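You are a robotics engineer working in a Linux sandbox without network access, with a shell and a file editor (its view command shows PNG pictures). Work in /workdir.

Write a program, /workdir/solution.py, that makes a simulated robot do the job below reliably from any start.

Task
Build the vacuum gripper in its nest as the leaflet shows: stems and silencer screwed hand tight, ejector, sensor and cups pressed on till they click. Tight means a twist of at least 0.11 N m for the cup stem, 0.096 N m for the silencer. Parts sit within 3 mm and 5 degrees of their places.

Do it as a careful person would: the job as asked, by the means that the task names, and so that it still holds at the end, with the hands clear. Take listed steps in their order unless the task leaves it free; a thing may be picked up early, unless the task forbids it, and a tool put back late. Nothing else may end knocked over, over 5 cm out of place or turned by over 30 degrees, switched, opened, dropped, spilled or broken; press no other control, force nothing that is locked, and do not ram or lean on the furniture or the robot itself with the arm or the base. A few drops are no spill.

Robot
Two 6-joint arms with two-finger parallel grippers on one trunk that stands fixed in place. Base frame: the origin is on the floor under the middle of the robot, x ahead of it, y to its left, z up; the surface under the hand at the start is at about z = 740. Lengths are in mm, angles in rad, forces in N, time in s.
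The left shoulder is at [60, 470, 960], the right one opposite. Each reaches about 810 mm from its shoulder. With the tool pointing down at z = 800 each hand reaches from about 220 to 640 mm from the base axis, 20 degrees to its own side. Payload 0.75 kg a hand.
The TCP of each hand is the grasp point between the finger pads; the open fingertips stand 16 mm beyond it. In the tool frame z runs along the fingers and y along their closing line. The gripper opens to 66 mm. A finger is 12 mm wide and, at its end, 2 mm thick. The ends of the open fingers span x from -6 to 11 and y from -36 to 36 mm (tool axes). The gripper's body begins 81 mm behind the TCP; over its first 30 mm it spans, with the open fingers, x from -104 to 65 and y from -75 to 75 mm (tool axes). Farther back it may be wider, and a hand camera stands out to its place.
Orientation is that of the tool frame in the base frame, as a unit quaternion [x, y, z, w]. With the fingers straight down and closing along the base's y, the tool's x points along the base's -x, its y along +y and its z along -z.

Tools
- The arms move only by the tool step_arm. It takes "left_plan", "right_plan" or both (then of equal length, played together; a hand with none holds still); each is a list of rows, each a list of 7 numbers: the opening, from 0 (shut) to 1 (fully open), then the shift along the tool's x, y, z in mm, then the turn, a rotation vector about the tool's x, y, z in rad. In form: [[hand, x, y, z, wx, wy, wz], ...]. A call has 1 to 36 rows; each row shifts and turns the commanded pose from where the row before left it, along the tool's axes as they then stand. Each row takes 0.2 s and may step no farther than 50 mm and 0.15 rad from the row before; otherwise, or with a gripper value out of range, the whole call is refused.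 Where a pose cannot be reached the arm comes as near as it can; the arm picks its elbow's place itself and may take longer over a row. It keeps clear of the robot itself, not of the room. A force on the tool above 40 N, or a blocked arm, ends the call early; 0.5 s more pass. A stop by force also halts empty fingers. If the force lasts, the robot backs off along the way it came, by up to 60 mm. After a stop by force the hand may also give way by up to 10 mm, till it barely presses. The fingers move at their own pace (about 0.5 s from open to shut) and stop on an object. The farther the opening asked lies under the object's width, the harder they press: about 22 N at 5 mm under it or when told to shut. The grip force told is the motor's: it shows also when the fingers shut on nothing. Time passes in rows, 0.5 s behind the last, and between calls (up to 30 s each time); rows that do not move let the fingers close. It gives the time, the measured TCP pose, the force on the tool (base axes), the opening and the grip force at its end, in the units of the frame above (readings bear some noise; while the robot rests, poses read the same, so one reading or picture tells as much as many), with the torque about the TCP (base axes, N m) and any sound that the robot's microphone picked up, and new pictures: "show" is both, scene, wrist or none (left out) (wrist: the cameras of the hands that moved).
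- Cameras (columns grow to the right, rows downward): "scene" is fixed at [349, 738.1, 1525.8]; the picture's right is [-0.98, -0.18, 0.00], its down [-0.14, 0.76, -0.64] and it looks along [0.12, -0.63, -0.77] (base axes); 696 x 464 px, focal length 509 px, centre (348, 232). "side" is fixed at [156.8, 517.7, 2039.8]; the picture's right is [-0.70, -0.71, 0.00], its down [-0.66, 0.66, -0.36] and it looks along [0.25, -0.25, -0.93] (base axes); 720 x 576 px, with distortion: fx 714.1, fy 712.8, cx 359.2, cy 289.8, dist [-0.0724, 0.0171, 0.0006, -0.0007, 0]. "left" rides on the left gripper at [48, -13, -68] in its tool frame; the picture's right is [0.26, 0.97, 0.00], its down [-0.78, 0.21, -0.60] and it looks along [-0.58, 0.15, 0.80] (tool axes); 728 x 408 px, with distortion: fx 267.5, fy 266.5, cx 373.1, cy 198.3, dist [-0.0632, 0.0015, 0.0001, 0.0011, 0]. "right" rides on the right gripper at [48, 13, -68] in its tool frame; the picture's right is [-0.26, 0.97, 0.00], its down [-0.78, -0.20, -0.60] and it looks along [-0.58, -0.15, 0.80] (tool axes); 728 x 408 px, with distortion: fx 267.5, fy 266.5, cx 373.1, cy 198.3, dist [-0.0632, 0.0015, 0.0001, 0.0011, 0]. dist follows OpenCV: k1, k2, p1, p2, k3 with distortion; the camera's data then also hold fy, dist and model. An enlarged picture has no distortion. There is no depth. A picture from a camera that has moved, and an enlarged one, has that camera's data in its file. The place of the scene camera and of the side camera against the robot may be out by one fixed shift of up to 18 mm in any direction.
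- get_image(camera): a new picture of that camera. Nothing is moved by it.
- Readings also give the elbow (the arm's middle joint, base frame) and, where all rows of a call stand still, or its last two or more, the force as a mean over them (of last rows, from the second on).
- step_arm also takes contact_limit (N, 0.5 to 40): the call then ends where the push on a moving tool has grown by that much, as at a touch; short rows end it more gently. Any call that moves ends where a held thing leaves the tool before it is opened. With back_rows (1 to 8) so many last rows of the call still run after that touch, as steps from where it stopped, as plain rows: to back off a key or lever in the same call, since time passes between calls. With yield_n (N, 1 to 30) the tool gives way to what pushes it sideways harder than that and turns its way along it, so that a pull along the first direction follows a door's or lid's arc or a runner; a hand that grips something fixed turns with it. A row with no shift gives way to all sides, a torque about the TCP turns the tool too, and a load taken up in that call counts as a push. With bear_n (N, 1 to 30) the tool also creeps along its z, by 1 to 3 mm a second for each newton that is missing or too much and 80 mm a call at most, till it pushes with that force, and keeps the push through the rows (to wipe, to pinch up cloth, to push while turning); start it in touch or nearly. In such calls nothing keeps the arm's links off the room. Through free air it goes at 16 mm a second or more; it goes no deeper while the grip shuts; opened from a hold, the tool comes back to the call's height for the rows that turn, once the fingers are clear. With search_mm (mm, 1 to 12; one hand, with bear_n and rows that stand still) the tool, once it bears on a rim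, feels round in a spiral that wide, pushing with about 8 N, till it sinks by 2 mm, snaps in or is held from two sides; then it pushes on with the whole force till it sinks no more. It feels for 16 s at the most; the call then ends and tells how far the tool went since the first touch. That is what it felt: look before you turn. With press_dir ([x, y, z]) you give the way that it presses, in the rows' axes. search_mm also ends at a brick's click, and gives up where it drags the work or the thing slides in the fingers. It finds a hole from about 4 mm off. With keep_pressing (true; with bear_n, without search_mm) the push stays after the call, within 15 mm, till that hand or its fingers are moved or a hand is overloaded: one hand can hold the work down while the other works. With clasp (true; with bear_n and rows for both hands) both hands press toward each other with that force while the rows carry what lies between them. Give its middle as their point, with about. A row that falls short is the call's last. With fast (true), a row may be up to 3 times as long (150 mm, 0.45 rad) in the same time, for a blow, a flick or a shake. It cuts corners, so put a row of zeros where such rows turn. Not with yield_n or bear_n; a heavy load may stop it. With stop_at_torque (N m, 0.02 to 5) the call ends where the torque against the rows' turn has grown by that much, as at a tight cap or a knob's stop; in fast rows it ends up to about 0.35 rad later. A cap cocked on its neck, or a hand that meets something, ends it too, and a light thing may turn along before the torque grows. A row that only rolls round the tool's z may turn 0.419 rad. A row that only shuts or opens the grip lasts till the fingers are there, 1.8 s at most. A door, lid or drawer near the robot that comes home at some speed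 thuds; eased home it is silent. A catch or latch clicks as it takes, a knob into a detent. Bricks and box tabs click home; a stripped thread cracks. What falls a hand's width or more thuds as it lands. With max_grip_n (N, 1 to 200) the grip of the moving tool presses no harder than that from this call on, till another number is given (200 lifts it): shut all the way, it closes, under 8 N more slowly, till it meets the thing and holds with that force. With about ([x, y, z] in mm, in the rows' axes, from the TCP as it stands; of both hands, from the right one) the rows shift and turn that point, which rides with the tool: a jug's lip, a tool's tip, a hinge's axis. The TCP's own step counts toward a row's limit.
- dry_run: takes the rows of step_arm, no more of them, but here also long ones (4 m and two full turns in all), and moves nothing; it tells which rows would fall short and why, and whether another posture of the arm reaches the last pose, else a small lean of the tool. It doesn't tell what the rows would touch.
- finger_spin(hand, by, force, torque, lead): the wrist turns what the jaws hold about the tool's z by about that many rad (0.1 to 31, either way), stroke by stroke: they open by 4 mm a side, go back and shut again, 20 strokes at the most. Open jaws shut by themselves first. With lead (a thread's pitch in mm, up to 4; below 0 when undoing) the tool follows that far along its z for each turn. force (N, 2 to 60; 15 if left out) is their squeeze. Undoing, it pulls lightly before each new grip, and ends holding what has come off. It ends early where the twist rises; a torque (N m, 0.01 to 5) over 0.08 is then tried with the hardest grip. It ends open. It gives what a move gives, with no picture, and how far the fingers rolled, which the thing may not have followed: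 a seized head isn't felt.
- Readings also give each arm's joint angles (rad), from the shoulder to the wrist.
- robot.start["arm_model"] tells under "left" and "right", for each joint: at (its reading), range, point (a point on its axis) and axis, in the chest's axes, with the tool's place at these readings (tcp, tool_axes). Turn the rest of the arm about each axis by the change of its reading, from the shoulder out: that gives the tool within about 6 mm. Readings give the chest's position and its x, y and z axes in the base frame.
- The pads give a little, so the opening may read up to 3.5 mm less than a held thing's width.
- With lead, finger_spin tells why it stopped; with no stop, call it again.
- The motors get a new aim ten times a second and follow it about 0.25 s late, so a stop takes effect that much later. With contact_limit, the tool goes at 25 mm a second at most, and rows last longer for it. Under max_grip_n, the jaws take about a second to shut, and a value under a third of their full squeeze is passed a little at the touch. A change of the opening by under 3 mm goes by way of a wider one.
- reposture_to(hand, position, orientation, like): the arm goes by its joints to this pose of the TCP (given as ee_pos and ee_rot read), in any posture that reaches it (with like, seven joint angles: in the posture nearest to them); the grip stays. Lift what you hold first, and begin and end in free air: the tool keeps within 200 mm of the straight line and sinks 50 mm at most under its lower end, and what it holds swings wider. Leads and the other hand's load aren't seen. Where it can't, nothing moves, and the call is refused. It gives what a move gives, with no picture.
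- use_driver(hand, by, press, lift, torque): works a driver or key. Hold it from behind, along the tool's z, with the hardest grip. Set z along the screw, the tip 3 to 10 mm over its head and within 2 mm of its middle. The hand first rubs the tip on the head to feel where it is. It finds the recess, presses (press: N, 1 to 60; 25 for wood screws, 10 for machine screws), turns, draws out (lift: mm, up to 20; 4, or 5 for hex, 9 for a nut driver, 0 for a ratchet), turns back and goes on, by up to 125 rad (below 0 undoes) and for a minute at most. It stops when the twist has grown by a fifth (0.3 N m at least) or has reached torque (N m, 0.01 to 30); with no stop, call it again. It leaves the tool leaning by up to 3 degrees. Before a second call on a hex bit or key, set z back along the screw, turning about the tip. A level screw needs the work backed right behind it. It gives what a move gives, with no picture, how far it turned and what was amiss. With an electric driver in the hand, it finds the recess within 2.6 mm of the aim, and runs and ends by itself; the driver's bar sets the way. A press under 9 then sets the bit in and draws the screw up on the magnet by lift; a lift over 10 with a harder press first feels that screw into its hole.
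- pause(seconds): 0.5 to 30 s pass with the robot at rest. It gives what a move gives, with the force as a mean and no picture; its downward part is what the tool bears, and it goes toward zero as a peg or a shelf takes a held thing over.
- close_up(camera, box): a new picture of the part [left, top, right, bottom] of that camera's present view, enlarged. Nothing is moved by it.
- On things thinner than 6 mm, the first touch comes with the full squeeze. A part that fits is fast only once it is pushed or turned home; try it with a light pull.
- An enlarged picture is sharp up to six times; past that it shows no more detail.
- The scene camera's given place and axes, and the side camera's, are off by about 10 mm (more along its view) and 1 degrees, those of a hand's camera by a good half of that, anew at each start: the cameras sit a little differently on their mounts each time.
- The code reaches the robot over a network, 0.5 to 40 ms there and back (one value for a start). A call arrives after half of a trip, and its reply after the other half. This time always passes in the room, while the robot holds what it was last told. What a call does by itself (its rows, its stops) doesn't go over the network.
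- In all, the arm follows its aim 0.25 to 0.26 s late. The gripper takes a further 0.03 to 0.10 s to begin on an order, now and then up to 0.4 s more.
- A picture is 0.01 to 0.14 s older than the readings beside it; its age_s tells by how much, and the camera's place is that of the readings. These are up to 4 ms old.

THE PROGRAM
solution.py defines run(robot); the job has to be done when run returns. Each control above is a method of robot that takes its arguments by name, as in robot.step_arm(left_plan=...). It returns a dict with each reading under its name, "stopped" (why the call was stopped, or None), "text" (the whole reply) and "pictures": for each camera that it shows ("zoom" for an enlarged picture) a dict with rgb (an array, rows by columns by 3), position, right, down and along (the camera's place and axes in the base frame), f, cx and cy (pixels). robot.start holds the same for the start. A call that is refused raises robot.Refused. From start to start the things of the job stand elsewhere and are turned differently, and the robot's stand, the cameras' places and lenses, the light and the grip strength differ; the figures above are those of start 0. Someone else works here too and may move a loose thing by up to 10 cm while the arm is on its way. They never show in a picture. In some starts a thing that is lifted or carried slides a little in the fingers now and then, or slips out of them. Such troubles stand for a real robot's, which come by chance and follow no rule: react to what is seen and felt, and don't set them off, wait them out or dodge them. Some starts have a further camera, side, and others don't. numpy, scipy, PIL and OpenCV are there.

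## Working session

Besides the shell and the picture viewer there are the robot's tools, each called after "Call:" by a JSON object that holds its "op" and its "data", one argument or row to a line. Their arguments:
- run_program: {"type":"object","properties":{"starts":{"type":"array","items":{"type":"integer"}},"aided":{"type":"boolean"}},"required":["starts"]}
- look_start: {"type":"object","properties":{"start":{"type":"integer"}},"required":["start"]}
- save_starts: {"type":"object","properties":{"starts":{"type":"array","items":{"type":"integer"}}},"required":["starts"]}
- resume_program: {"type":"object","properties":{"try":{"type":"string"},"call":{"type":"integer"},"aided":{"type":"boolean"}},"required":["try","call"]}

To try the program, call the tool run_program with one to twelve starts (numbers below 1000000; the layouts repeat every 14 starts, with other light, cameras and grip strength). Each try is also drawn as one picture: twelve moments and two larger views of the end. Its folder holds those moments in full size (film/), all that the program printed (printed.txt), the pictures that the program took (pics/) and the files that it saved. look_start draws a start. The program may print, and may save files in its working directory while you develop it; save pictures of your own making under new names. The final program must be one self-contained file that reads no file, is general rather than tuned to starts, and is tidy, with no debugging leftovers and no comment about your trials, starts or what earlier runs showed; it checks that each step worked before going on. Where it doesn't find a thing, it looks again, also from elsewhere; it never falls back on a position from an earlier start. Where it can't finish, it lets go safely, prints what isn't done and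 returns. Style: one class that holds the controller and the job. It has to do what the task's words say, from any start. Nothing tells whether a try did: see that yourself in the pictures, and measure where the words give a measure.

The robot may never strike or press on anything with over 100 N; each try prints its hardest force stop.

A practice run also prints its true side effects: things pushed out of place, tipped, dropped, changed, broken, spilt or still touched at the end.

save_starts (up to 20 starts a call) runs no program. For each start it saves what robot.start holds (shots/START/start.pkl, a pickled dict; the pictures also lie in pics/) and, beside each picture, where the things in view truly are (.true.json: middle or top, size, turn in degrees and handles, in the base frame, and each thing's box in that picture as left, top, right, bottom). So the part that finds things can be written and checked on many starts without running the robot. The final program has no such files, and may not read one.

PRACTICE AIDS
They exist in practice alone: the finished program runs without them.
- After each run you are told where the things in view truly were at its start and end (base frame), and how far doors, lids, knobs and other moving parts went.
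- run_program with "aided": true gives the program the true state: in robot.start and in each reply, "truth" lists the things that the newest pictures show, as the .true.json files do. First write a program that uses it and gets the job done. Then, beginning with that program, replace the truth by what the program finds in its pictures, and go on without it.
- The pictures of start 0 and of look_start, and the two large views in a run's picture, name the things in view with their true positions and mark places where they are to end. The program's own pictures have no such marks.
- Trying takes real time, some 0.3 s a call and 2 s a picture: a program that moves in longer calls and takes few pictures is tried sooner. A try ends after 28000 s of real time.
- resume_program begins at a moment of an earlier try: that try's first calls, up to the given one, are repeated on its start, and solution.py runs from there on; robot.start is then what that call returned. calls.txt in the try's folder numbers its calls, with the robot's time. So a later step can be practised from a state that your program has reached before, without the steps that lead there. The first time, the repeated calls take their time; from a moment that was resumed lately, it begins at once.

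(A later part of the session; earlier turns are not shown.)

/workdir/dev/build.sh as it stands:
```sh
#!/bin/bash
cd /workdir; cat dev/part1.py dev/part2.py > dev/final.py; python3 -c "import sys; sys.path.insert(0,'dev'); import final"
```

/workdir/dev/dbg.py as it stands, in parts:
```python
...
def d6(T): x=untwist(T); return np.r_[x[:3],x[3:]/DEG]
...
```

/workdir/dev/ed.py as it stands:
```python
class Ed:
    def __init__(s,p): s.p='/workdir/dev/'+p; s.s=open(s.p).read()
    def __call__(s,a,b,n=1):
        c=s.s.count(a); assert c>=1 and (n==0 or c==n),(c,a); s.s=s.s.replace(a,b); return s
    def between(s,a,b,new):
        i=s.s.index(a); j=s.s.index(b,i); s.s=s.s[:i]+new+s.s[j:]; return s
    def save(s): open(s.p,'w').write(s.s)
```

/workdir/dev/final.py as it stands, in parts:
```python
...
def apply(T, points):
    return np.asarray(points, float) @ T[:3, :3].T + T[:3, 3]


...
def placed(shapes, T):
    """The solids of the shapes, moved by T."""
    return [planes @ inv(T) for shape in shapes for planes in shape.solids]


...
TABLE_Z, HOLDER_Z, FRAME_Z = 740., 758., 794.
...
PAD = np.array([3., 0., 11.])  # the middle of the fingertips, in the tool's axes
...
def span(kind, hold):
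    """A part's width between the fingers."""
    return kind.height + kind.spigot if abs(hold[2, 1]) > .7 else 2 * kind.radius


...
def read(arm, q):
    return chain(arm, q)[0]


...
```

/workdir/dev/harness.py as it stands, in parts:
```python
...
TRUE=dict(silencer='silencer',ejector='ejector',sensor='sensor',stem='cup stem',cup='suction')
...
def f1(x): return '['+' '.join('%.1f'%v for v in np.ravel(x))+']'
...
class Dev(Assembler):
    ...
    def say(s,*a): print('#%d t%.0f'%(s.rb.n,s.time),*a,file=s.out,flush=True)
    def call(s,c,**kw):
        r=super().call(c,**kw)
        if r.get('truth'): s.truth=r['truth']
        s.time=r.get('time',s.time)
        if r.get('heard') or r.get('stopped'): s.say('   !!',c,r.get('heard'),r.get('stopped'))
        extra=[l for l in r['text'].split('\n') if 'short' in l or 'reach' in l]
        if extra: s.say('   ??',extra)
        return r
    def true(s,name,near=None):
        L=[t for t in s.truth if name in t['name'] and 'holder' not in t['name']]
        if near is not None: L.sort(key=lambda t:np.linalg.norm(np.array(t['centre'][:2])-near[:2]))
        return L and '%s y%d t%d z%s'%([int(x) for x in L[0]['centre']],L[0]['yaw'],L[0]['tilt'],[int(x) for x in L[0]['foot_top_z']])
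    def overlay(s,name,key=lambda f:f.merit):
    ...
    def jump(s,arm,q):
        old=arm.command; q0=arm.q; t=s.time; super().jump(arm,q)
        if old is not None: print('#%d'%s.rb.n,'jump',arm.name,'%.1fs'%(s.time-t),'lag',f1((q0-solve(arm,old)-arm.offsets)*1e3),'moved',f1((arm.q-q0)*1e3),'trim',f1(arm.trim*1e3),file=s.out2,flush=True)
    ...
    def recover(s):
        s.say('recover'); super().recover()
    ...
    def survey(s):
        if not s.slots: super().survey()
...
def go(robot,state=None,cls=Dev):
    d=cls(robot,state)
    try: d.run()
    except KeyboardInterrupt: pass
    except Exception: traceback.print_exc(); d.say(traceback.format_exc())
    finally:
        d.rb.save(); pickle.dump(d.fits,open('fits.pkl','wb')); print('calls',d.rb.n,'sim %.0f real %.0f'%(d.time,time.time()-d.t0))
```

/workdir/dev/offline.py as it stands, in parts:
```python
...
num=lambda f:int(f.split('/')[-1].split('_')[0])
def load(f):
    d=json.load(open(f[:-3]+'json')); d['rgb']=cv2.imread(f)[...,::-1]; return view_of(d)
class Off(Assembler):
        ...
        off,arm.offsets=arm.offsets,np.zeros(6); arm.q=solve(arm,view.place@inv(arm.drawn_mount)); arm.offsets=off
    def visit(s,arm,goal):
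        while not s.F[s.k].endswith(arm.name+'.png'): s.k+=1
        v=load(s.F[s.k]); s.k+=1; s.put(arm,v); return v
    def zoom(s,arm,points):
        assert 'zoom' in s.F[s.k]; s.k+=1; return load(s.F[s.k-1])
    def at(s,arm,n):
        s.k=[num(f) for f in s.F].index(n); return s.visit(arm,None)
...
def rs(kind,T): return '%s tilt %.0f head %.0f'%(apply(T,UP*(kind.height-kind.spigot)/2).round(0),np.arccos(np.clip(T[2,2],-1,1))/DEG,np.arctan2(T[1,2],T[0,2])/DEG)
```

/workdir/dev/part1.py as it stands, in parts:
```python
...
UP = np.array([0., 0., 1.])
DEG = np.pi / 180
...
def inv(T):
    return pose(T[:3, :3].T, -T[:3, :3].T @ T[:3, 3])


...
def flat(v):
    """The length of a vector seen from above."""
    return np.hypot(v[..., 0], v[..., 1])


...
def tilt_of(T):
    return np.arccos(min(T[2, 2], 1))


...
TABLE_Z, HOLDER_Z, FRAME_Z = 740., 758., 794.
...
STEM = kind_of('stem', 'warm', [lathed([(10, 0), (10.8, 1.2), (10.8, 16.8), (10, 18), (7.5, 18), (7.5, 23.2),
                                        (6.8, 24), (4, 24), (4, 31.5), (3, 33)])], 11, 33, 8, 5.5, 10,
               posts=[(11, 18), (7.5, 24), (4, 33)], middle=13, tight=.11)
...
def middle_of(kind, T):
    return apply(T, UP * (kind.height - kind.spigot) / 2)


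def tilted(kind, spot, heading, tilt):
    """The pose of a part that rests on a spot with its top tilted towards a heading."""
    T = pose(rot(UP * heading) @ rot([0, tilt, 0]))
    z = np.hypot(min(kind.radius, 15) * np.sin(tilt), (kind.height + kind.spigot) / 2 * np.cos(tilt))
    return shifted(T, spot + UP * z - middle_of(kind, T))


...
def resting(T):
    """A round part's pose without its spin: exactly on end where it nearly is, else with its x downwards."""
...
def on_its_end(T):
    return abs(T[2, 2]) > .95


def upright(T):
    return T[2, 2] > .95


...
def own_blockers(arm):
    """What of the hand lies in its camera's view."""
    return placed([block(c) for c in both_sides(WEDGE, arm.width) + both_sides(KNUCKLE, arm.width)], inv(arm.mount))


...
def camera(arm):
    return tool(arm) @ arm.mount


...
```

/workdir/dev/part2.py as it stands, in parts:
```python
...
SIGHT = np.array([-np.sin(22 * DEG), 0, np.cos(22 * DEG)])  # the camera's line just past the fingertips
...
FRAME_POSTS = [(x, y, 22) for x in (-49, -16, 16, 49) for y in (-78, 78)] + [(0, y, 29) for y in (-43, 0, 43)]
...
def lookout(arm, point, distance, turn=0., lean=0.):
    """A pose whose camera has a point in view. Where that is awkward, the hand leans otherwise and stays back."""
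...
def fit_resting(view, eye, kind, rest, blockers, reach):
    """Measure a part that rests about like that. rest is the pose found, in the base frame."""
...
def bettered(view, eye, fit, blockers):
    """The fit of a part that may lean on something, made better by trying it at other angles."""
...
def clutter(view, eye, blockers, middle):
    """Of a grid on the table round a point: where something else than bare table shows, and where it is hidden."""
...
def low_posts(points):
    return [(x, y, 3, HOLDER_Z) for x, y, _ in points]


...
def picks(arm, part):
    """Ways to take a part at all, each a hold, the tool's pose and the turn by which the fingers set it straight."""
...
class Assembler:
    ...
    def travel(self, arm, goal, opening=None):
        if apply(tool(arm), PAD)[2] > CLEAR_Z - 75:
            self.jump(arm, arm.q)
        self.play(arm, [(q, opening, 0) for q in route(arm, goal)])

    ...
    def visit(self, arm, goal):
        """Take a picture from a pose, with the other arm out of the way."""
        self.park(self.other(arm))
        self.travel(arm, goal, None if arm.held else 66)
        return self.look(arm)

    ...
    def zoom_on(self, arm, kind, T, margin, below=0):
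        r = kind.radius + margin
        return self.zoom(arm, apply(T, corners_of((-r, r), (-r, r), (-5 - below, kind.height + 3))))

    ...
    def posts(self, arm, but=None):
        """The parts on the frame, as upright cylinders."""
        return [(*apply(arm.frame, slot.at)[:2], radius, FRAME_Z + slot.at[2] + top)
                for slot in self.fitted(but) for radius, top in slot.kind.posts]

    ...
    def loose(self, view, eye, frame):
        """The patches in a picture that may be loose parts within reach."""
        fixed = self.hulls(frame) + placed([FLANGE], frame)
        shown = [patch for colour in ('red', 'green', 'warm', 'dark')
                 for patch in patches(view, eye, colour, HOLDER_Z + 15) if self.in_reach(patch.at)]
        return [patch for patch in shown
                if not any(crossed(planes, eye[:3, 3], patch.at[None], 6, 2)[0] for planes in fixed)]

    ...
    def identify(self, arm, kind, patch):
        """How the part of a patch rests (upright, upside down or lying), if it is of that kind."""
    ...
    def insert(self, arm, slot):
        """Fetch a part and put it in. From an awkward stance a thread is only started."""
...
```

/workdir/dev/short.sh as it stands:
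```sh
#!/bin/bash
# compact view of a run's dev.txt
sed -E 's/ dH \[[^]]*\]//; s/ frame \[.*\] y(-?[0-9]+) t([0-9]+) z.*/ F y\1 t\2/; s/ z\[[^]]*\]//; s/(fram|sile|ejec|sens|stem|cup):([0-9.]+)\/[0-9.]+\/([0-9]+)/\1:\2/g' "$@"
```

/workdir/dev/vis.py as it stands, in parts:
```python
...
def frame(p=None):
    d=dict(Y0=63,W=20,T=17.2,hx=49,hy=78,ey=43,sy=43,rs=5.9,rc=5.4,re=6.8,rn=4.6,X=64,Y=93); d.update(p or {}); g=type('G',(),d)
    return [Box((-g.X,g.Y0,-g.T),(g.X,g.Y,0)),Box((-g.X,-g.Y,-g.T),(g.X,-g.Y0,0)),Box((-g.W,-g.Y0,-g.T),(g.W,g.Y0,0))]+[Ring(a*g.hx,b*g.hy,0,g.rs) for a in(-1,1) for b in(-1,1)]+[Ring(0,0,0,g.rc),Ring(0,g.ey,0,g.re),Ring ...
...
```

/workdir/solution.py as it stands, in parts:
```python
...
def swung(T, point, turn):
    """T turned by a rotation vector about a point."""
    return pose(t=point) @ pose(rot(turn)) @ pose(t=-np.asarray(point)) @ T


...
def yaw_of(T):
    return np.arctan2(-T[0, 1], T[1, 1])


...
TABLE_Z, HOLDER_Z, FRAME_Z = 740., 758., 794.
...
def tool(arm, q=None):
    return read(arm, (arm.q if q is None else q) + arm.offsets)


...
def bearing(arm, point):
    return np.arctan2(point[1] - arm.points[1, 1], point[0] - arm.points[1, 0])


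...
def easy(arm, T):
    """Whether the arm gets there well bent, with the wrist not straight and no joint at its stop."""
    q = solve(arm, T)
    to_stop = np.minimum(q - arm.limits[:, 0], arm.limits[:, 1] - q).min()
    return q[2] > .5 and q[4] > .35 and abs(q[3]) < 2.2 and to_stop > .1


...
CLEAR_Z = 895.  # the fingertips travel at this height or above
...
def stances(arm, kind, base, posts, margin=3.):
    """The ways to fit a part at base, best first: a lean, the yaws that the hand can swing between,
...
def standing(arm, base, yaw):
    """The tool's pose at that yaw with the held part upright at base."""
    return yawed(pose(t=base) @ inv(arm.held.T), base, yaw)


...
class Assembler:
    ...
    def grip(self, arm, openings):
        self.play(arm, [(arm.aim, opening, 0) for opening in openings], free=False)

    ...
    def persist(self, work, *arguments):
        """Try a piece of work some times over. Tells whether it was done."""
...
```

```bash
cd /workdir; sed -n 330,500p runs/045_start36/calls.txt | awk '{printf "%s:%s ", $1,substr($4,1,4)}'; echo; python3 - <<'E'
import glob
C=[l.split() for l in open('/workdir/runs/045_start36/calls.txt')]
P=sorted([f.split('/')[-1] for f in glob.glob('/workdir/runs/045_start36/pics/*.png')],key=lambda f:int(f.split('_')[0]))
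P=[p for p in P if not p.startswith('000')]
K=[c for c in C if c[3] in('get_image','close_up')]
print([(k[0],p) for k,p in zip(K,P) if 420<int(k[0])<502])
E
cat /tmp/sheet.py
```

```text
330:step 331:step 332:step 333:repo 334:step 335:get_ 336:clos 337:repo 338:step 339:get_ 340:clos 341:repo 342:step 343:clos 344:step 345:step 346:step 347:step 348:step 349:step 350:clos 351:repo 352:step 353:get_ 354:clos 355:step 356:step 357:step 358:step 359:clos 360:step 361:step 362:step 363:step 364:step 365:step 366:step 367:step 368:step 369:step 370:step 371:step 372:step 373:step 374:step 375:clos 376:step 377:step 378:step 379:step 380:step 381:step 382:step 383:step 384:step 385:step 386:step 387:step 388:step 389:step 390:step 391:step 392:step 393:step 394:step 395:step 396:step 397:step 398:step 399:step 400:step 401:step 402:step 403:step 404:step 405:step 406:step 407:step 408:step 409:step 410:repo 411:step 412:get_ 413:clos 414:repo 415:step 416:get_ 417:clos 418:clos 419:repo 420:step 421:clos 422:step 423:step 424:step 425:step 426:step 427:step 428:step 429:clos 430:repo 431:step 432:get_ 433:clos 434:step 435:step 436:clos 437:step 438:step 439:step 440:step 441:step 442:step 443:step 444:step 445:step 446:clos 447:step 448:step 449:step 450:step 451:step 452:step 453:step 454:step 455:step 456:step 457:step 458:step 459:step 460:step 461:step 462:step 463:step 464:step 465:step 466:step 467:step 468:step 469:step 470:step 471:step 472:step 473:step 474:step 475:step 476:step 477:step 478:step 479:repo 480:step 481:get_ 482:clos 483:repo 484:step 485:get_ 486:clos 487:repo 488:step 489:get_ 490:repo 491:step 492:get_ 493:clos 494:repo 495:step 496:get_ 497:clos 498:repo 499:step 500:get_ 
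[('421', '468_zoom.png'), ('429', '477_zoom.png'), ('432', '480_left.png'), ('433', '481_zoom.png'), ('436', '484_zoom.png'), ('446', '494_zoom.png'), ('481', '532_left.png'), ('482', '533_zoom.png'), ('485', '536_left.png'), ('486', '537_zoom.png'), ('489', '540_scene.png'), ('492', '543_left.png'), ('493', '544_zoom.png'), ('496', '547_left.png'), ('497', '548_zoom.png'), ('500', '551_left.png'), ('501', '552_zoom.png')]
import cv2,numpy as np,glob,sys
run,a,b=sys.argv[1],int(sys.argv[2]),int(sys.argv[3]); w=int(sys.argv[4]) if len(sys.argv)>4 else 240
num=lambda f:int(f.split('/')[-1].split('_')[0])
F=sorted([f for f in glob.glob(f'/workdir/runs/{run}/pics/*.png') if a<=num(f)<=b],key=num)
ims=[]
for f in F:
    im=cv2.imread(f); k=min(w/im.shape[1],w*.62/im.shape[0]); im=cv2.resize(im,None,fx=k,fy=k,interpolation=cv2.INTER_AREA)
    i=np.zeros((int(w*.62)+2,w+2,3),np.uint8); i[:im.shape[0],:im.shape[1]]=im; cv2.putText(i,f.split('/')[-1][:-4],(2,12),0,.4,(0,255,255),1); ims.append(i)
n=1450//w
while len(ims)%n: ims.append(ims[0]*0)
cv2.imwrite('/tmp/m.png',np.vstack([np.hstack(ims[k:k+n]) for k in range(0,len(ims),n)])); print(len(F))
```

```bash
cd /workdir; python3 /tmp/sheet.py 045_start36 532 600 240
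```

```text
30
```

View /tmp/m.png

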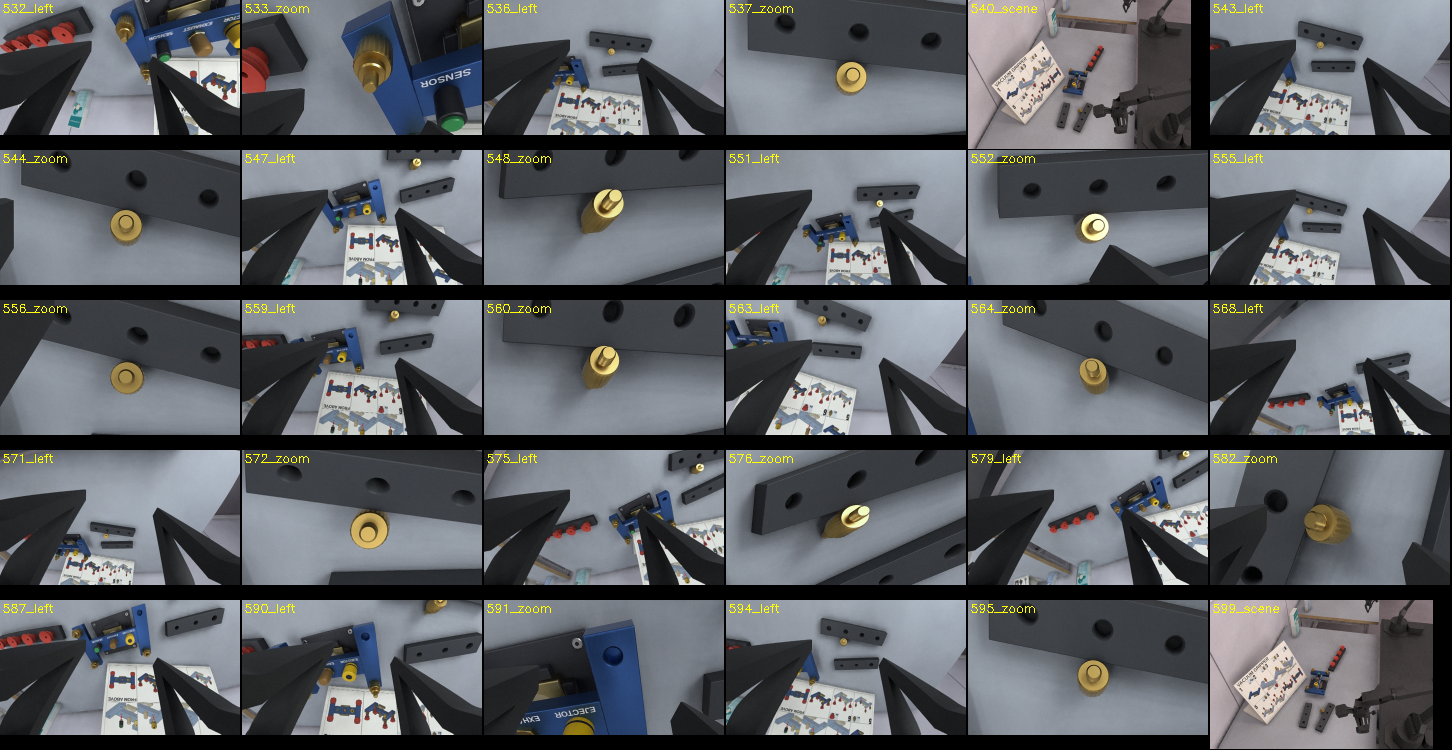

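```bash
cd /workdir/dev; cat > /tmp/e1.py <<'E'
from ed import Ed
e=Ed('part1.py')
e("    return np.arccos(min(T[2, 2], 1))","    return np.arccos(np.clip(T[2, 2], -1, 1))")
e('''def upright(T):
    return T[2, 2] > .95
''','''def upright(T):
    return T[2, 2] > .95


def leaning(kind, T):
    return not on_its_end(T) and abs(tilt_of(T) - np.pi / 2 + kind.slope) > 12 * DEG
''')
e.save()
e=Ed('part2.py')
e('''    """Measure a part that rests about like that. rest is the pose found, in the base frame."""''',
  '''    """Measure a part that rests about like that. rest is the pose found, in the base frame; one that would
    reach through the table is brought nearer."""''')
e('''    fit.kind, fit.rest = kind, resting(eye @ fit.T)
''','''    T = eye @ fit.T
    sunk = (tilted(kind, UP * (TABLE_Z - 3), 0, tilt_of(T)) - T)[2, 3] * (not on_its_end(T))
    fit.T[:3, 3] *= 1 - max(sunk, 0) / (eye - T)[2, 3]
    fit.kind, fit.rest = kind, resting(eye @ fit.T)
''')
e('''            self.before=fits[0]
''','')
e('''        self.last=fit
''','')
e('''                return Record(kind=kind, rest=rest, at=patch.at, posts=posts + self.posts(arm))
        return None
''','''                rest = self.see_leaning(arm, kind, rest) if leaning(kind, rest) else rest
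                return Record(kind=kind, rest=rest, at=patch.at, posts=posts + self.posts(arm))
        return None

    def see_leaning(self, arm, kind, rest):
        """Measure a part that leans on something anew, from nearer by and from its side."""
        goals = [lookout(arm, middle_of(kind, rest), 210, turn * DEG + self.variety / 3, 15 * DEG)
                 for turn in (-70, 0, 70)]
        self.travel(arm, min(goals, key=lambda T: abs(T[:3, :3] @ SIGHT @ rest[:3, 2])))
        eye, blockers = camera(arm), own_blockers(arm)
        close = self.zoom_on(arm, kind, inv(eye) @ rest, 20, kind.spigot + 10)
        fit = bettered(close, eye, fit_resting(close, eye, kind, rest, blockers, 15), blockers)
        return fit.rest if fit.score > .46 else rest
''')
e.save()
E
PYTHONPATH=. python3 /tmp/e1.py; cd ..; bash dev/build.sh; python3 /tmp/lint.py; sed -n 380,396p dev/part1.py
cat > /tmp/c36.py <<'E'
import sys; sys.path.insert(0,'/workdir/dev')
from offline import *
A=Off('045_start36',36); arm=A.main
arm.offsets,arm.mount,arm.frame=pickle.load(open('/tmp/cal36.pkl','rb'))
N=[num(f) for f,g in zip(A.F,A.F[1:]) if f.endswith('left.png') and g.endswith('zoom.png') and num(g)==num(f)+1 and num(f)>534]
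h=int(sys.argv[1]); out=[]
for n in N[h:30:2]:
    view=A.at(arm,n); eye=camera(arm); P=[p for p in A.loose(view,eye,arm.frame) if p.colour=='warm' and flat(p.at-[508,342,0])<45]
    if not P or n in (590,648,679,728,782,836,894): continue
    t=time.time(); r=A.identify(arm,STEM,P[0])
    print(n,r is not None and rs(STEM,r),'%.1fs'%(time.time()-t),flush=True)
    out.append(r)
pickle.dump(out,open('/tmp/rests%d.pkl'%h,'wb'))
E
(python3 /tmp/c36.py 0 > /tmp/c0.txt &  python3 /tmp/c36.py 1 > /tmp/c1.txt; wait); sort -n /tmp/c0.txt /tmp/c1.txt
```

```text
undefined set()
unused {'_', '__init__'}
self? set()
fields never read {'red', 'green', 'white', 'blue', 'dark', 'warm'}
1611
        u, normals, J, _ = contour(False)
        few = slice(None, None, len(u) // 300 + 1)
        s, strength = crossings(view, u[few], normals[few], 5 * pixels, None)
        strength, J = np.log1p(strength ** 2).astype(np.float32), J[few]
        moves = np.linalg.cholesky(np.linalg.inv(J.T @ J / len(J) / (pixels / 2) ** 2 + np.diag(doubt ** -2.)))
        chance, best = np.random.default_rng(0), np.zeros((30, 6))
        rows = np.tile(np.arange(len(J), dtype=np.float32), (1030, 1))
        for size in (1, .7, .5, .35, .25, .17, .1):
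            blurred = gaussian_filter1d(strength, size * pixels * .5, axis=1)
            parents = best[chance.integers(30, size=1000)]
            tries = np.vstack([best, parents + size * chance.normal(size=(1000, 6)) @ moves.T])
            at = 2 * (np.einsum('ij,jk', np.float32(tries), np.ascontiguousarray(J.T, np.float32)) - np.float32(s[0]))
            merit = cv2.remap(blurred, at, rows, cv2.INTER_NEAREST, borderMode=cv2.BORDER_REPLICATE).mean(1)
            merit = merit - .01 * (((fit.x + tries) / doubt) ** 2).sum(1)
            best = tries[np.unique(-merit, return_index=True)[1].take(range(30), mode='clip')]
        fit.merit = merit.max()
        shift(best[0])
536 [512. 351. 756.] tilt 150 head -5 10.9s
543 [511. 349. 756.] tilt 152 head -16 11.3s
547 [514. 348. 758.] tilt 141 head -12 11.3s
551 [514. 353. 755.] tilt 146 head 15 12.8s
555 [515. 349. 755.] tilt 144 head -14 7.6s
559 [514. 349. 755.] tilt 145 head -9 8.5s
563 [515. 349. 754.] tilt 137 head -6 11.4s
571 [524. 346. 753.] tilt 130 head -15 11.2s
575 [513. 348. 758.] tilt 142 head -12 10.9s
594 [511. 350. 756.] tilt 154 head -12 8.1s
602 [514. 350. 755.] tilt 146 head -7 10.1s
606 [513. 348. 755.] tilt 146 head -18 9.5s
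610 [515. 348. 755.] tilt 143 head -17 7.8s
614 [513. 350. 755.] tilt 145 head -8 8.8s
618 [514. 353. 755.] tilt 145 head 14 9.2s
622 [524. 346. 753.] tilt 130 head -15 10.0s
633 [514. 349. 755.] tilt 143 head -2 9.9s
652 [510. 352. 756.] tilt 158 head 10 9.7s
656 [514. 351. 755.] tilt 143 head -5 9.2s
664 [514. 349. 758.] tilt 142 head -11 9.5s
683 [515. 348. 754.] tilt 137 head -6 10.9s
693 [514. 349. 755.] tilt 142 head -10 10.9s
697 [512. 345. 755.] tilt 145 head -37 9.8s
704 [511. 351. 756.] tilt 153 head -0 9.9s
708 [522. 342. 753.] tilt 131 head -26 9.2s
712 [513. 352. 759.] tilt 143 head -21 9.5s
```

```bash
cd /workdir; cat > /tmp/s36.py <<'E'
import sys; sys.path.insert(0,'/workdir/dev')
from offline import *
import harness
class O(Off):
    def overview(s):
        while not s.F[s.k].endswith('scene.png'): s.k+=1
        s.k+=1; return load(s.F[s.k-1])
A=O('045_start36',36); A.survey()
print(A.main.name,[(d6(a.frame),a.offsets/DEG) for a in A.arms])
for s in A.slots[:6]: s.done=s.filled=s.fast=True; s.height=0
print([(s.kind.name,s.at) for s in A.slots])
A.stock['stem']=np.array([490.,350,773])
harness.P(open('/workdir/dev/state36.pkl','wb')).dump({k:v for k,v in A.__dict__.items() if k not in('robot','F','k')})
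# planning for the leaning stem
arm=A.main; rest=tilted(STEM,np.array([513,349,740.]),-12*DEG,142*DEG); print(rs(STEM,rest))
for n in (536,547,575):
    view=A.at(arm,n); eye=camera(arm); kind=STEM
    posts=[(*apply(arm.frame,(x,y,0))[:2],r,FRAME_Z) for x,y,r in FRAME_POSTS]
    bl=own_blockers(arm)+placed(kind.hull+kind.whole,inv(eye)@rest)
    posts+=low_posts(clutter(view,eye,bl,rest[:3,3])[0])+A.posts(arm)
    part=Record(kind=kind,rest=rest,at=rest[:3,3],posts=posts)
    for hold,goal,askew in islice(picks(arm,part),8):
        print(n,'own lean %.0f'%(np.arccos(-hold[2,2])/DEG),'span',span(kind,hold),'tool z',goal[:3,2],'y',goal[:3,1],'pad',apply(goal,PAD),askew)
E
python3 /tmp/s36.py; cat dev/rec.py
```

```text
"""Development only: wraps the robot and records every call."""
import pickle, os, time, copy, numpy as np, cv2
class Rec:
    def __init__(self, robot, name):
        self._r=robot; self.start=robot.start; self.Refused=robot.Refused
        self._log=[]; self._name=name; self.n=0
        self._add('start',{},robot.start)
    def _add(self,name,kw,r):
        q={k:v for k,v in r.items() if k!='pictures'}
        q['pictures']={c:{k:v for k,v in p.items() if k!='rgb'} for c,p in (r.get('pictures') or {}).items()}
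        self._log.append(dict(n=self.n,call=name,kw=copy.deepcopy(kw),r=q))
    def note(self,**kw):
        self._log.append(dict(n=self.n,call='note',kw=copy.deepcopy(kw),r={}))
    def __getattr__(self,name):
        f=getattr(self._r,name)
        def g(**kw):
            self.n+=1
            try: r=f(**kw)
            except self.Refused as e:
                self._log.append(dict(n=self.n,call=name,kw=kw,r={'refused':str(e)})); raise
            self._add(name,kw,r); return r
        return g
    def save(self):
        pickle.dump(self._log,open(self._name+'.pkl','wb'))Traceback (most recent call last):
  File "/tmp/s36.py", line 8, in <module>
    A=O('045_start36',36); A.survey()
                           ~~~~~~~~^^
  File "/workdir/dev/final.py", line 1221, in survey
    self.calibrate(second, [first.frame[:3, 3]] + places)
    ~~~~~~~~~~~~~~^^^^^^^^^^^^^^^^^^^^^^^^^^^^^^^^^^^^^^^
  File "/workdir/dev/final.py", line 1203, in calibrate
    view = self.visit(arm, lookout(arm, arm.frame[:3, 3], distance, turn * DEG + self.variety / 2, lean * DEG))
  File "/workdir/dev/offline.py", line 15, in visit
    while not s.F[s.k].endswith(arm.name+'.png'): s.k+=1
              ~~~^^^^^
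IndexError: list index out of range
```

```bash
cd /workdir; ls runs/045_start36/pics | grep png | sort -n | head -24 | tr '\n' ' '; sed -n 1,40p runs/045_start36/calls.txt | awk '{printf "%s:%s ", $1,substr($4,1,4)}'; grep -l cal36 /tmp/*.py
```

```text
000_left.png 000_right.png 000_scene.png 000_side.png 003_scene.png 006_left.png 007_zoom.png 011_left.png 015_left.png 018_left.png 025_right.png 026_zoom.png 029_right.png 033_right.png 037_right.png 041_scene.png 044_left.png 045_zoom.png 046_zoom.png 047_zoom.png 048_zoom.png 050_zoom.png 054_zoom.png 064_zoom.png 1:repo 2:repo 3:get_ 4:repo 5:step 6:get_ 7:clos 8:repo 9:step 10:get_ 11:repo 12:step 13:get_ 14:repo 15:step 16:get_ 17:repo 18:step 19:repo 20:step 21:get_ 22:clos 23:repo 24:step 25:get_ 26:repo 27:step 28:get_ 29:repo 30:step 31:get_ 32:repo 33:step 34:get_ 35:repo 36:step 37:get_ 38:clos 39:clos 40:clos /tmp/c36.py
/tmp/n36.py
```

```bash
cd /workdir; cat > /tmp/s36b.py <<'E'
import sys; sys.path.insert(0,'/workdir/dev')
from offline import *
class O(Off):
    def overview(s):
        while not s.F[s.k].endswith('scene.png'): s.k+=1
        s.k+=1; return load(s.F[s.k-1])
    def see_frame(s,*a):
        f=super().see_frame(*a); print(s.F[s.k-1],f.share,f.count); return f
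    def see_fingers(s,*a):
        f=super().see_fingers(*a); print('fingers',s.F[s.k-1],f and f.share); return f
A=O('045_start36',36); A.survey()
E
python3 /tmp/s36b.py 2>&1 | head -20
```

```text
fingers /workdir/runs/045_start36/pics/007_zoom.png 0.8994974874371859
/workdir/runs/045_start36/pics/011_left.png 0.9835526315789473 787
/workdir/runs/045_start36/pics/015_left.png 1.0 750
/workdir/runs/045_start36/pics/018_left.png 0.9970059880239521 934
fingers /workdir/runs/045_start36/pics/026_zoom.png 0.8585365853658536
/workdir/runs/045_start36/pics/029_right.png 0.5835866261398176 463
/workdir/runs/045_start36/pics/033_right.png 0.9725274725274725 828
/workdir/runs/045_start36/pics/037_right.png 0.9808219178082191 861
Traceback (most recent call last):
  File "/tmp/s36b.py", line 11, in <module>
    A=O('045_start36',36); A.survey()
                           ~~~~~~~~^^
  File "/workdir/dev/final.py", line 1221, in survey
    self.calibrate(second, [first.frame[:3, 3]] + places)
    ~~~~~~~~~~~~~~^^^^^^^^^^^^^^^^^^^^^^^^^^^^^^^^^^^^^^^
  File "/workdir/dev/final.py", line 1203, in calibrate
    view = self.visit(arm, lookout(arm, arm.frame[:3, 3], distance, turn * DEG + self.variety / 2, lean * DEG))
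  File "/workdir/dev/offline.py", line 15, in visit
    while not s.F[s.k].endswith(arm.name+'.png'): s.k+=1
              ~~~^^^^^
```

```bash
cd /workdir; python3 - <<'E'
s=open('/tmp/s36.py').read()
s=s.replace("A=O('045","""    def visit(s,arm,goal):
        if arm.name=='right' and num(s.F[s.k])>40: s.k-=1
        return super().visit(arm,goal)
A=O('045""")
open('/tmp/s36.py','w').write(s)
E
python3 /tmp/s36.py
```

```text
left [(array([582.55, 158.01, 792.97,   0.  ,   0.  ,   0.72]), array([-0.  ,  0.26, -0.07, -2.35, -1.12, -2.18])), (array([572.72, 151.82, 795.37,   0.  ,   0.  ,   0.56]), array([-0.  , -0.28,  0.67, -0.16, -0.06, -4.48]))]
[('silencer', array([0., 0., 0.])), ('ejector', array([ 0., 43.,  0.])), ('sensor', array([  0., -43.,   0.])), ('stem', array([ 49., -78.,   0.])), ('stem', array([49., 78.,  0.])), ('stem', array([-49., -78.,   0.])), ('stem', array([-49.,  78.,   0.])), ('cup', array([ 49., -78.,  24.])), ('cup', array([49., 78., 24.])), ('cup', array([-49., -78.,  24.])), ('cup', array([-49.,  78.,  24.]))]
[513. 349. 758.] tilt 142 head -12
536 own lean 140 span 22 tool z [-0.03  0.01 -1.  ] y [0.21 0.98 0.  ] pad [511.49 349.32 759.49] 0
536 own lean 110 span 22 tool z [-0.52 -0.12 -0.85] y [-0.22  0.97  0.  ] pad [511.49 349.32 759.49] 0.4363323129985824
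536 own lean 110 span 22 tool z [-0.52 -0.12 -0.85] y [ 0.22 -0.97  0.  ] pad [511.49 349.32 759.49] 0.4363323129985824
536 own lean 140 span 22 tool z [-0.03 -0.01 -1.  ] y [-0.22  0.97  0.  ] pad [511.49 349.32 759.49] 0.4363323129985824
536 own lean 130 span 22 tool z [-0.2  -0.05 -0.98] y [ 0.22 -0.97  0.  ] pad [511.49 349.32 759.49] 0.4363323129985824
536 own lean 110 span 22 tool z [-0.42  0.32 -0.85] y [-0.6 -0.8  0. ] pad [511.49 349.32 759.49] -0.4363323129985824
536 own lean 140 span 22 tool z [-0.03  0.02 -1.  ] y [0.6 0.8 0. ] pad [511.49 349.32 759.49] -0.4363323129985824
536 own lean 130 span 22 tool z [-0.17  0.13 -0.98] y [-0.6 -0.8  0. ] pad [511.49 349.32 759.49] -0.4363323129985824
547 own lean 140 span 22 tool z [-0.03  0.01 -1.  ] y [0.21 0.98 0.  ] pad [511.49 349.32 759.49] 0
547 own lean 110 span 22 tool z [-0.52 -0.12 -0.85] y [-0.22  0.97  0.  ] pad [511.49 349.32 759.49] 0.4363323129985824
547 own lean 110 span 22 tool z [-0.52 -0.12 -0.85] y [ 0.22 -0.97  0.  ] pad [511.49 349.32 759.49] 0.4363323129985824
547 own lean 140 span 22 tool z [-0.03 -0.01 -1.  ] y [-0.22  0.97  0.  ] pad [511.49 349.32 759.49] 0.4363323129985824
547 own lean 130 span 22 tool z [-0.2  -0.05 -0.98] y [ 0.22 -0.97  0.  ] pad [511.49 349.32 759.49] 0.4363323129985824
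547 own lean 110 span 22 tool z [-0.42  0.32 -0.85] y [-0.6 -0.8  0. ] pad [511.49 349.32 759.49] -0.4363323129985824
547 own lean 140 span 22 tool z [-0.03  0.02 -1.  ] y [0.6 0.8 0. ] pad [511.49 349.32 759.49] -0.4363323129985824
547 own lean 130 span 22 tool z [-0.17  0.13 -0.98] y [-0.6 -0.8  0. ] pad [511.49 349.32 759.49] -0.4363323129985824
575 own lean 140 span 22 tool z [-0.03  0.01 -1.  ] y [0.21 0.98 0.  ] pad [511.49 349.32 759.49] 0
575 own lean 110 span 22 tool z [-0.52 -0.12 -0.85] y [-0.22  0.97  0.  ] pad [511.49 349.32 759.49] 0.4363323129985824
575 own lean 110 span 22 tool z [-0.52 -0.12 -0.85] y [ 0.22 -0.97  0.  ] pad [511.49 349.32 759.49] 0.4363323129985824
575 own lean 140 span 22 tool z [-0.03 -0.01 -1.  ] y [-0.22  0.97  0.  ] pad [511.49 349.32 759.49] 0.4363323129985824
575 own lean 130 span 22 tool z [-0.2  -0.05 -0.98] y [ 0.22 -0.97  0.  ] pad [511.49 349.32 759.49] 0.4363323129985824
575 own lean 110 span 22 tool z [-0.42  0.32 -0.85] y [-0.6 -0.8  0. ] pad [511.49 349.32 759.49] -0.4363323129985824
575 own lean 140 span 22 tool z [-0.03  0.02 -1.  ] y [0.6 0.8 0. ] pad [511.49 349.32 759.49] -0.4363323129985824
575 own lean 130 span 22 tool z [-0.17  0.13 -0.98] y [-0.6 -0.8  0. ] pad [511.49 349.32 759.49] -0.4363323129985824
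```

```bash
cd /workdir; cat > /tmp/stub36.py <<'E'
import sys; sys.path.insert(0,'/workdir/dev')
import harness
from harness import *
class R(Dev):
    until=7
    def run(s):
        s.call('pause',seconds=.5)
        for a in s.arms: a.aim=a.q; a.opening=min(a.width,66); s.jump(a,a.q)
        super().run()
    def see_leaning(s,arm,kind,rest):
        r=super().see_leaning(arm,kind,rest); s.say(' leaning',rs(kind,rest),'->',rs(kind,r),s.overlay('lean')); return r
def run(robot): harness.go(robot,'/workdir/dev/state36.pkl',R)
E
cp /tmp/stub36.py solution.py
```

```text
(no output)
```

Call:
{"op": "resume_program", "data": {
  "try": "045_start36",
  "call": 482
}}

```text
start 36: the program ran to its end; ended at 1000 s after 120 calls; force stops 0; side effects: none; picture: runs/047_start36/film.png
truly, at the start (base frame, mm): silencer middle [596.0, 383.0, 770.0], turned -89.0 degrees; ejector cartridge middle [594.0, 437.0, 764.0], turned -89.0 degrees; vacuum sensor middle [597.0, 329.0, 766.0], turned -89.0 degrees; cup stem middle [496.0, 443.0, 771.0], turned -103.0 degrees; cup stem middle [485.0, 397.0, 771.0], turned -103.0 degrees; cup stem middle [474.0, 350.0, 771.0], turned -103.0 degrees; cup stem middle [463.0, 303.0, 771.0], turned -103.0 degrees; suction cup middle [506.0, -37.0, 773.0], turned -103.0 degrees; suction cup middle [491.0, -101.0, 773.0], turned -103.0 degrees; suction cup middle [476.0, -166.0, 773.0], turned -103.0 degrees; suction cup middle [462.0, -230.0, 773.0], turned -103.0 degrees; cup holder middle [484.0, -134.0, 752.0], turned -103.0 degrees; gripper frame middle [574.0, 150.0, 771.0], turned -90.0 degrees; stem holder middle [479.0, 373.0, 749.0], turned -103.0 degrees
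truly, at the end (base frame, mm): silencer middle [574.0, 150.0, 806.0], turned -136.0 degrees; ejector cartridge middle [574.0, 193.0, 800.0], turned -139.0 degrees; vacuum sensor middle [574.0, 107.0, 802.0], turned -140.0 degrees; cup stem middle [624.0, 228.0, 807.0], turned -98.0 degrees; cup stem middle [622.0, 72.0, 807.0], turned -29.0 degrees; cup stem middle [526.0, 228.0, 807.0], turned -37.0 degrees; cup stem middle [524.0, 72.0, 807.0], turned -141.0 degrees; suction cup middle [506.0, -37.0, 773.0], turned -103.0 degrees; suction cup middle [491.0, -101.0, 773.0], turned -103.0 degrees; suction cup middle [476.0, -166.0, 773.0], turned -103.0 degrees; suction cup middle [462.0, -230.0, 773.0], turned -103.0 degrees; gripper frame middle [574.0, 150.0, 771.0], turned -90.0 degrees; stem holder middle [480.0, 374.0, 749.0], turned -103.0 degrees; fittings holder middle [596.0, 383.0, 749.0], turned -89.0 degrees; leaflet middle [824.0, 254.0, 873.0], turned -109.0 degrees; cup holder middle [484.0, -134.0, 752.0], turned -103.0 degrees
calls 120 sim 1000 real 247
```

```bash
cd /workdir; cp dev/frozen_1.py solution.py; bash dev/short.sh runs/047_start36/dev.txt | grep -v -E "guide|fingers .*\[|senses|held real|  mouth" | cut -c1-190; ls runs/047_start36/pics | sort -n | grep png | tr '\n' ' '; python3 /tmp/sheet.py 047_start36 1 2000 240
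```

```text
#3 t810 CHECKPOINT stem [-49.  78.] real 2
#7 t814  identify left stem [503.6 351.1 773.0] stem:0.61 sile:0.33 [511.7 348.5 755.8] tilt 152 head -19 []
#10 t825  leaning [511.7 348.5 755.8] tilt 152 head -19 -> [512.9 348.9 757.4] tilt 142 head -11 stem:0.54
#10 t825  put aside left
#13 t831  take left own 140 lean -2 turn 4
#23 t843  taken w 20.6 stem:0.62 stem:0.72 [0.6 -0.1 -0.2 -0.1 -6.6 -0.1] [0.3 0.2 -1.3] []
#37 t860   press 1.5 False 7 [0.7 -0.4 -4.3] [-1.9, 1.5, 8.6]
#40 t865  set down [380.0 40.0 751.0] tilt 90 head -135 stem:0.68
#40 t865  put aside -> True
#43 t869  identify left stem [377.5 46.1 773.0] stem:0.74 sile:0.50 [382.4 36.6 748.6] tilt 88 head -134 []
#43 t869  take left own 55 lean -33 turn -81
#59 t893  taken w 20.3 stem:0.70 stem:0.83 [0.6 -0.2 0.2 0.2 0.4 -0.3] [-1.8 1.2 2.1] []
#59 t893  engage lean 55 [20.0 60.0 96.0]
#81 t916   press 3 False 2 [-0.6 0.3 -3.1] [-3.0, 2.2, 1.5]
#83 t918   screw 0.11 turns 17
#90 t928   height True 4.72 fram:0.96 fram:0.82 stem:0.77 [] frame []
#113 t990   screw 4.00 turns 3 0 0 4 3 -3 7 6 2 9 0 3 2 3 26
#120 t1000   height True 0.73 fram:0.98 fram:0.83 stem:0.77 [] frame []
536_zoom.png 542_left.png 543_zoom.png 546_zoom.png 549_left.png 552_zoom.png 560_zoom.png 562_zoom.png 579_left.png 580_zoom.png 583_zoom.png 597_zoom.png 599_left.png 600_zoom.png 605_zoom.png 620_zoom.png 627_left.png 628_zoom.png 659_left.png 660_zoom.png 20
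```

View /tmp/m.png

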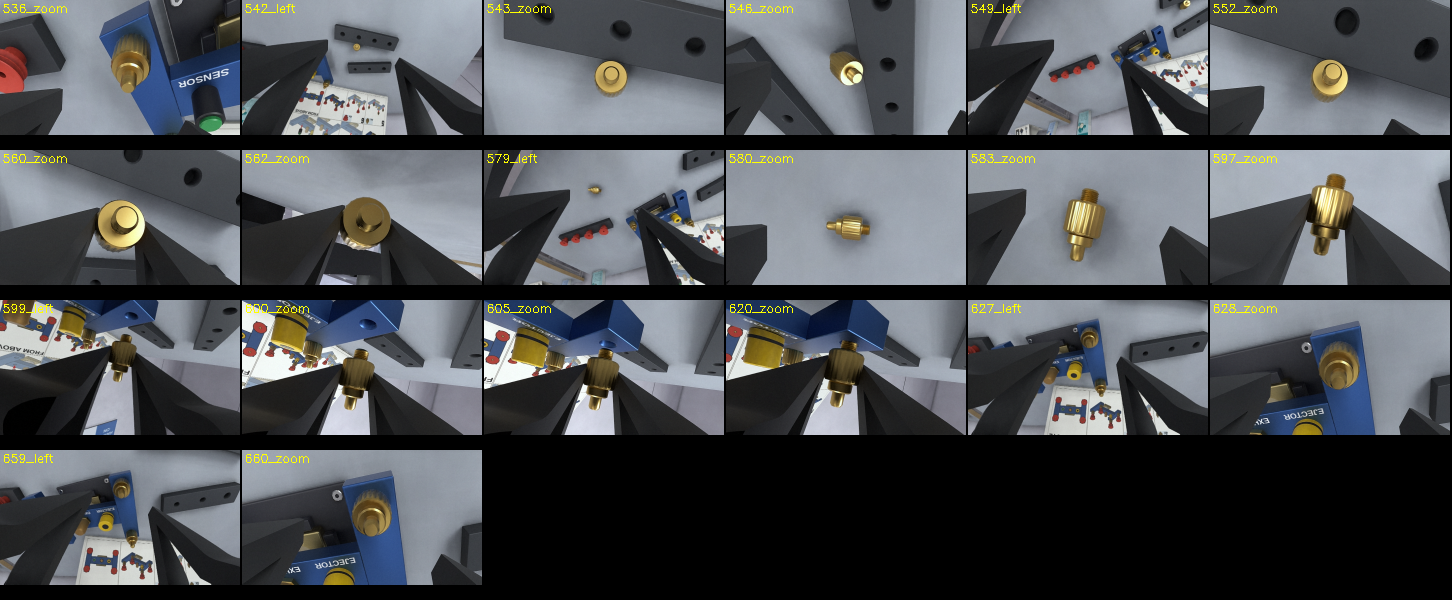

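```bash
cd /workdir; cat > dev/e_stress.py <<'E'
from harness import *
class Stress(Dev):
    """fetches parts and lets them fall somewhere on their way, over and over"""
    def see_leaning(s,arm,kind,rest):
        r=super().see_leaning(arm,kind,rest); s.say(' leaning',rs(kind,rest),'->',rs(kind,r),s.overlay('lean'),s.true(TRUE[kind.name],r[:3,3])); return r
    def fetch(s,slot):
        if s.main.held and s.main.held.kind is slot.kind: return
        try: super().fetch(slot)
        except RuntimeError as e: s.say('TROUBLE',e); raise
    def drop(s,slot,rng):
        arm=s.main; way=slot.ways[0]; kind=slot.kind
        home=s.home.setdefault(kind.name,(arm.held.rest[:3,3].copy(),yaw_of(arm.held.goal)))
        f=0 if rng.random()<.4 else rng.random()
        a=np.r_[home[0][:2]+rng.normal(size=2)*9,HOLDER_Z+rng.uniform(25,70)]; b=apply(arm.frame,slot.at)+UP*30
        p=a+(b-a)*f
        if f: p[2]=CLEAR_Z-rng.uniform(0,40)
        yaw=home[1]+(way.yaw-home[1])*f
        lean=np.arctan2(-arm.held.T[0,2],-arm.held.T[2,2])
        goal=standing(arm,p,yaw)
        if not easy(arm,goal): goal=standing(arm,p,bearing(arm,p))
        goal=swung(goal,p,rng.normal(size=3)*(.15,.15,0))
        s.travel(arm,goal)
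        arm.held=None; s.grip(arm,[66]*4); s.clue=apply(tool(arm),PAD); s.say('DROPPED',kind.name,'f %.2f'%f,f1(s.clue))
        s.recover()
    def run(s):
        s.home={}; seed=int(abs(s.rb.start['left_ee_pos'][0]*10+s.rb.start['right_ee_pos'][1]*1000)); rng=np.random.default_rng(seed)
        s.persist(s.survey); bad=set()
        plans=[[3,4,5,6]*4,[3,4,5,7,8,9]*3,[0,0,1,1,2,2,5,6]*3,[7,7,3,4,2,2,1,1,0,0]*2]
        for k in plans[seed%4]:
            slot=s.slots[k]
            if time.time()-s.t0>2000: break
            if slot.kind.name in bad: continue
            slot.ways=stances(s.main,slot.kind,apply(s.main.frame,slot.at),s.posts(s.main,slot))
            s.say('CYCLE',slot.kind.name,'real %.0f'%(time.time()-s.t0))
            s.VARIETY=Dev.VARIETY[:3]
            if s.persist(s.fetch,slot):
                try: s.drop(slot,rng)
                except RuntimeError as e: s.say('drop trouble',e); s.persist(s.recover)
            else: s.say('GAVE UP'); bad.add(slot.kind.name); s.persist(s.finish); s.clue=None
            if k not in (3,4,5,6) and 0: pass
        s.persist(s.finish)
E
cat > /tmp/stubS.py <<'E'
import sys; sys.path.insert(0,'/workdir/dev')
import harness,e_stress
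def run(robot): harness.go(robot,None,e_stress.Stress)
E
python3 - <<'E'
import pickle
for k in range(28):
    try: s=pickle.load(open(f'/workdir/shots/{k}/start.pkl','rb'))
    except Exception: continue
    print(k,int(abs(s['left_ee_pos'][0]*10+s['right_ee_pos'][1]*1000))%4,end=' | ')
E
cd dev; python3 -c "import e_stress"; cp /tmp/stubS.py ../solution.py
```

```text
0 0 | 1 2 | 2 2 | 3 3 | 4 0 | 5 0 | 6 2 | 7 2 | 8 1 | 9 2 | 10 1 | 11 2 | 12 3 | 13 2 | 
```

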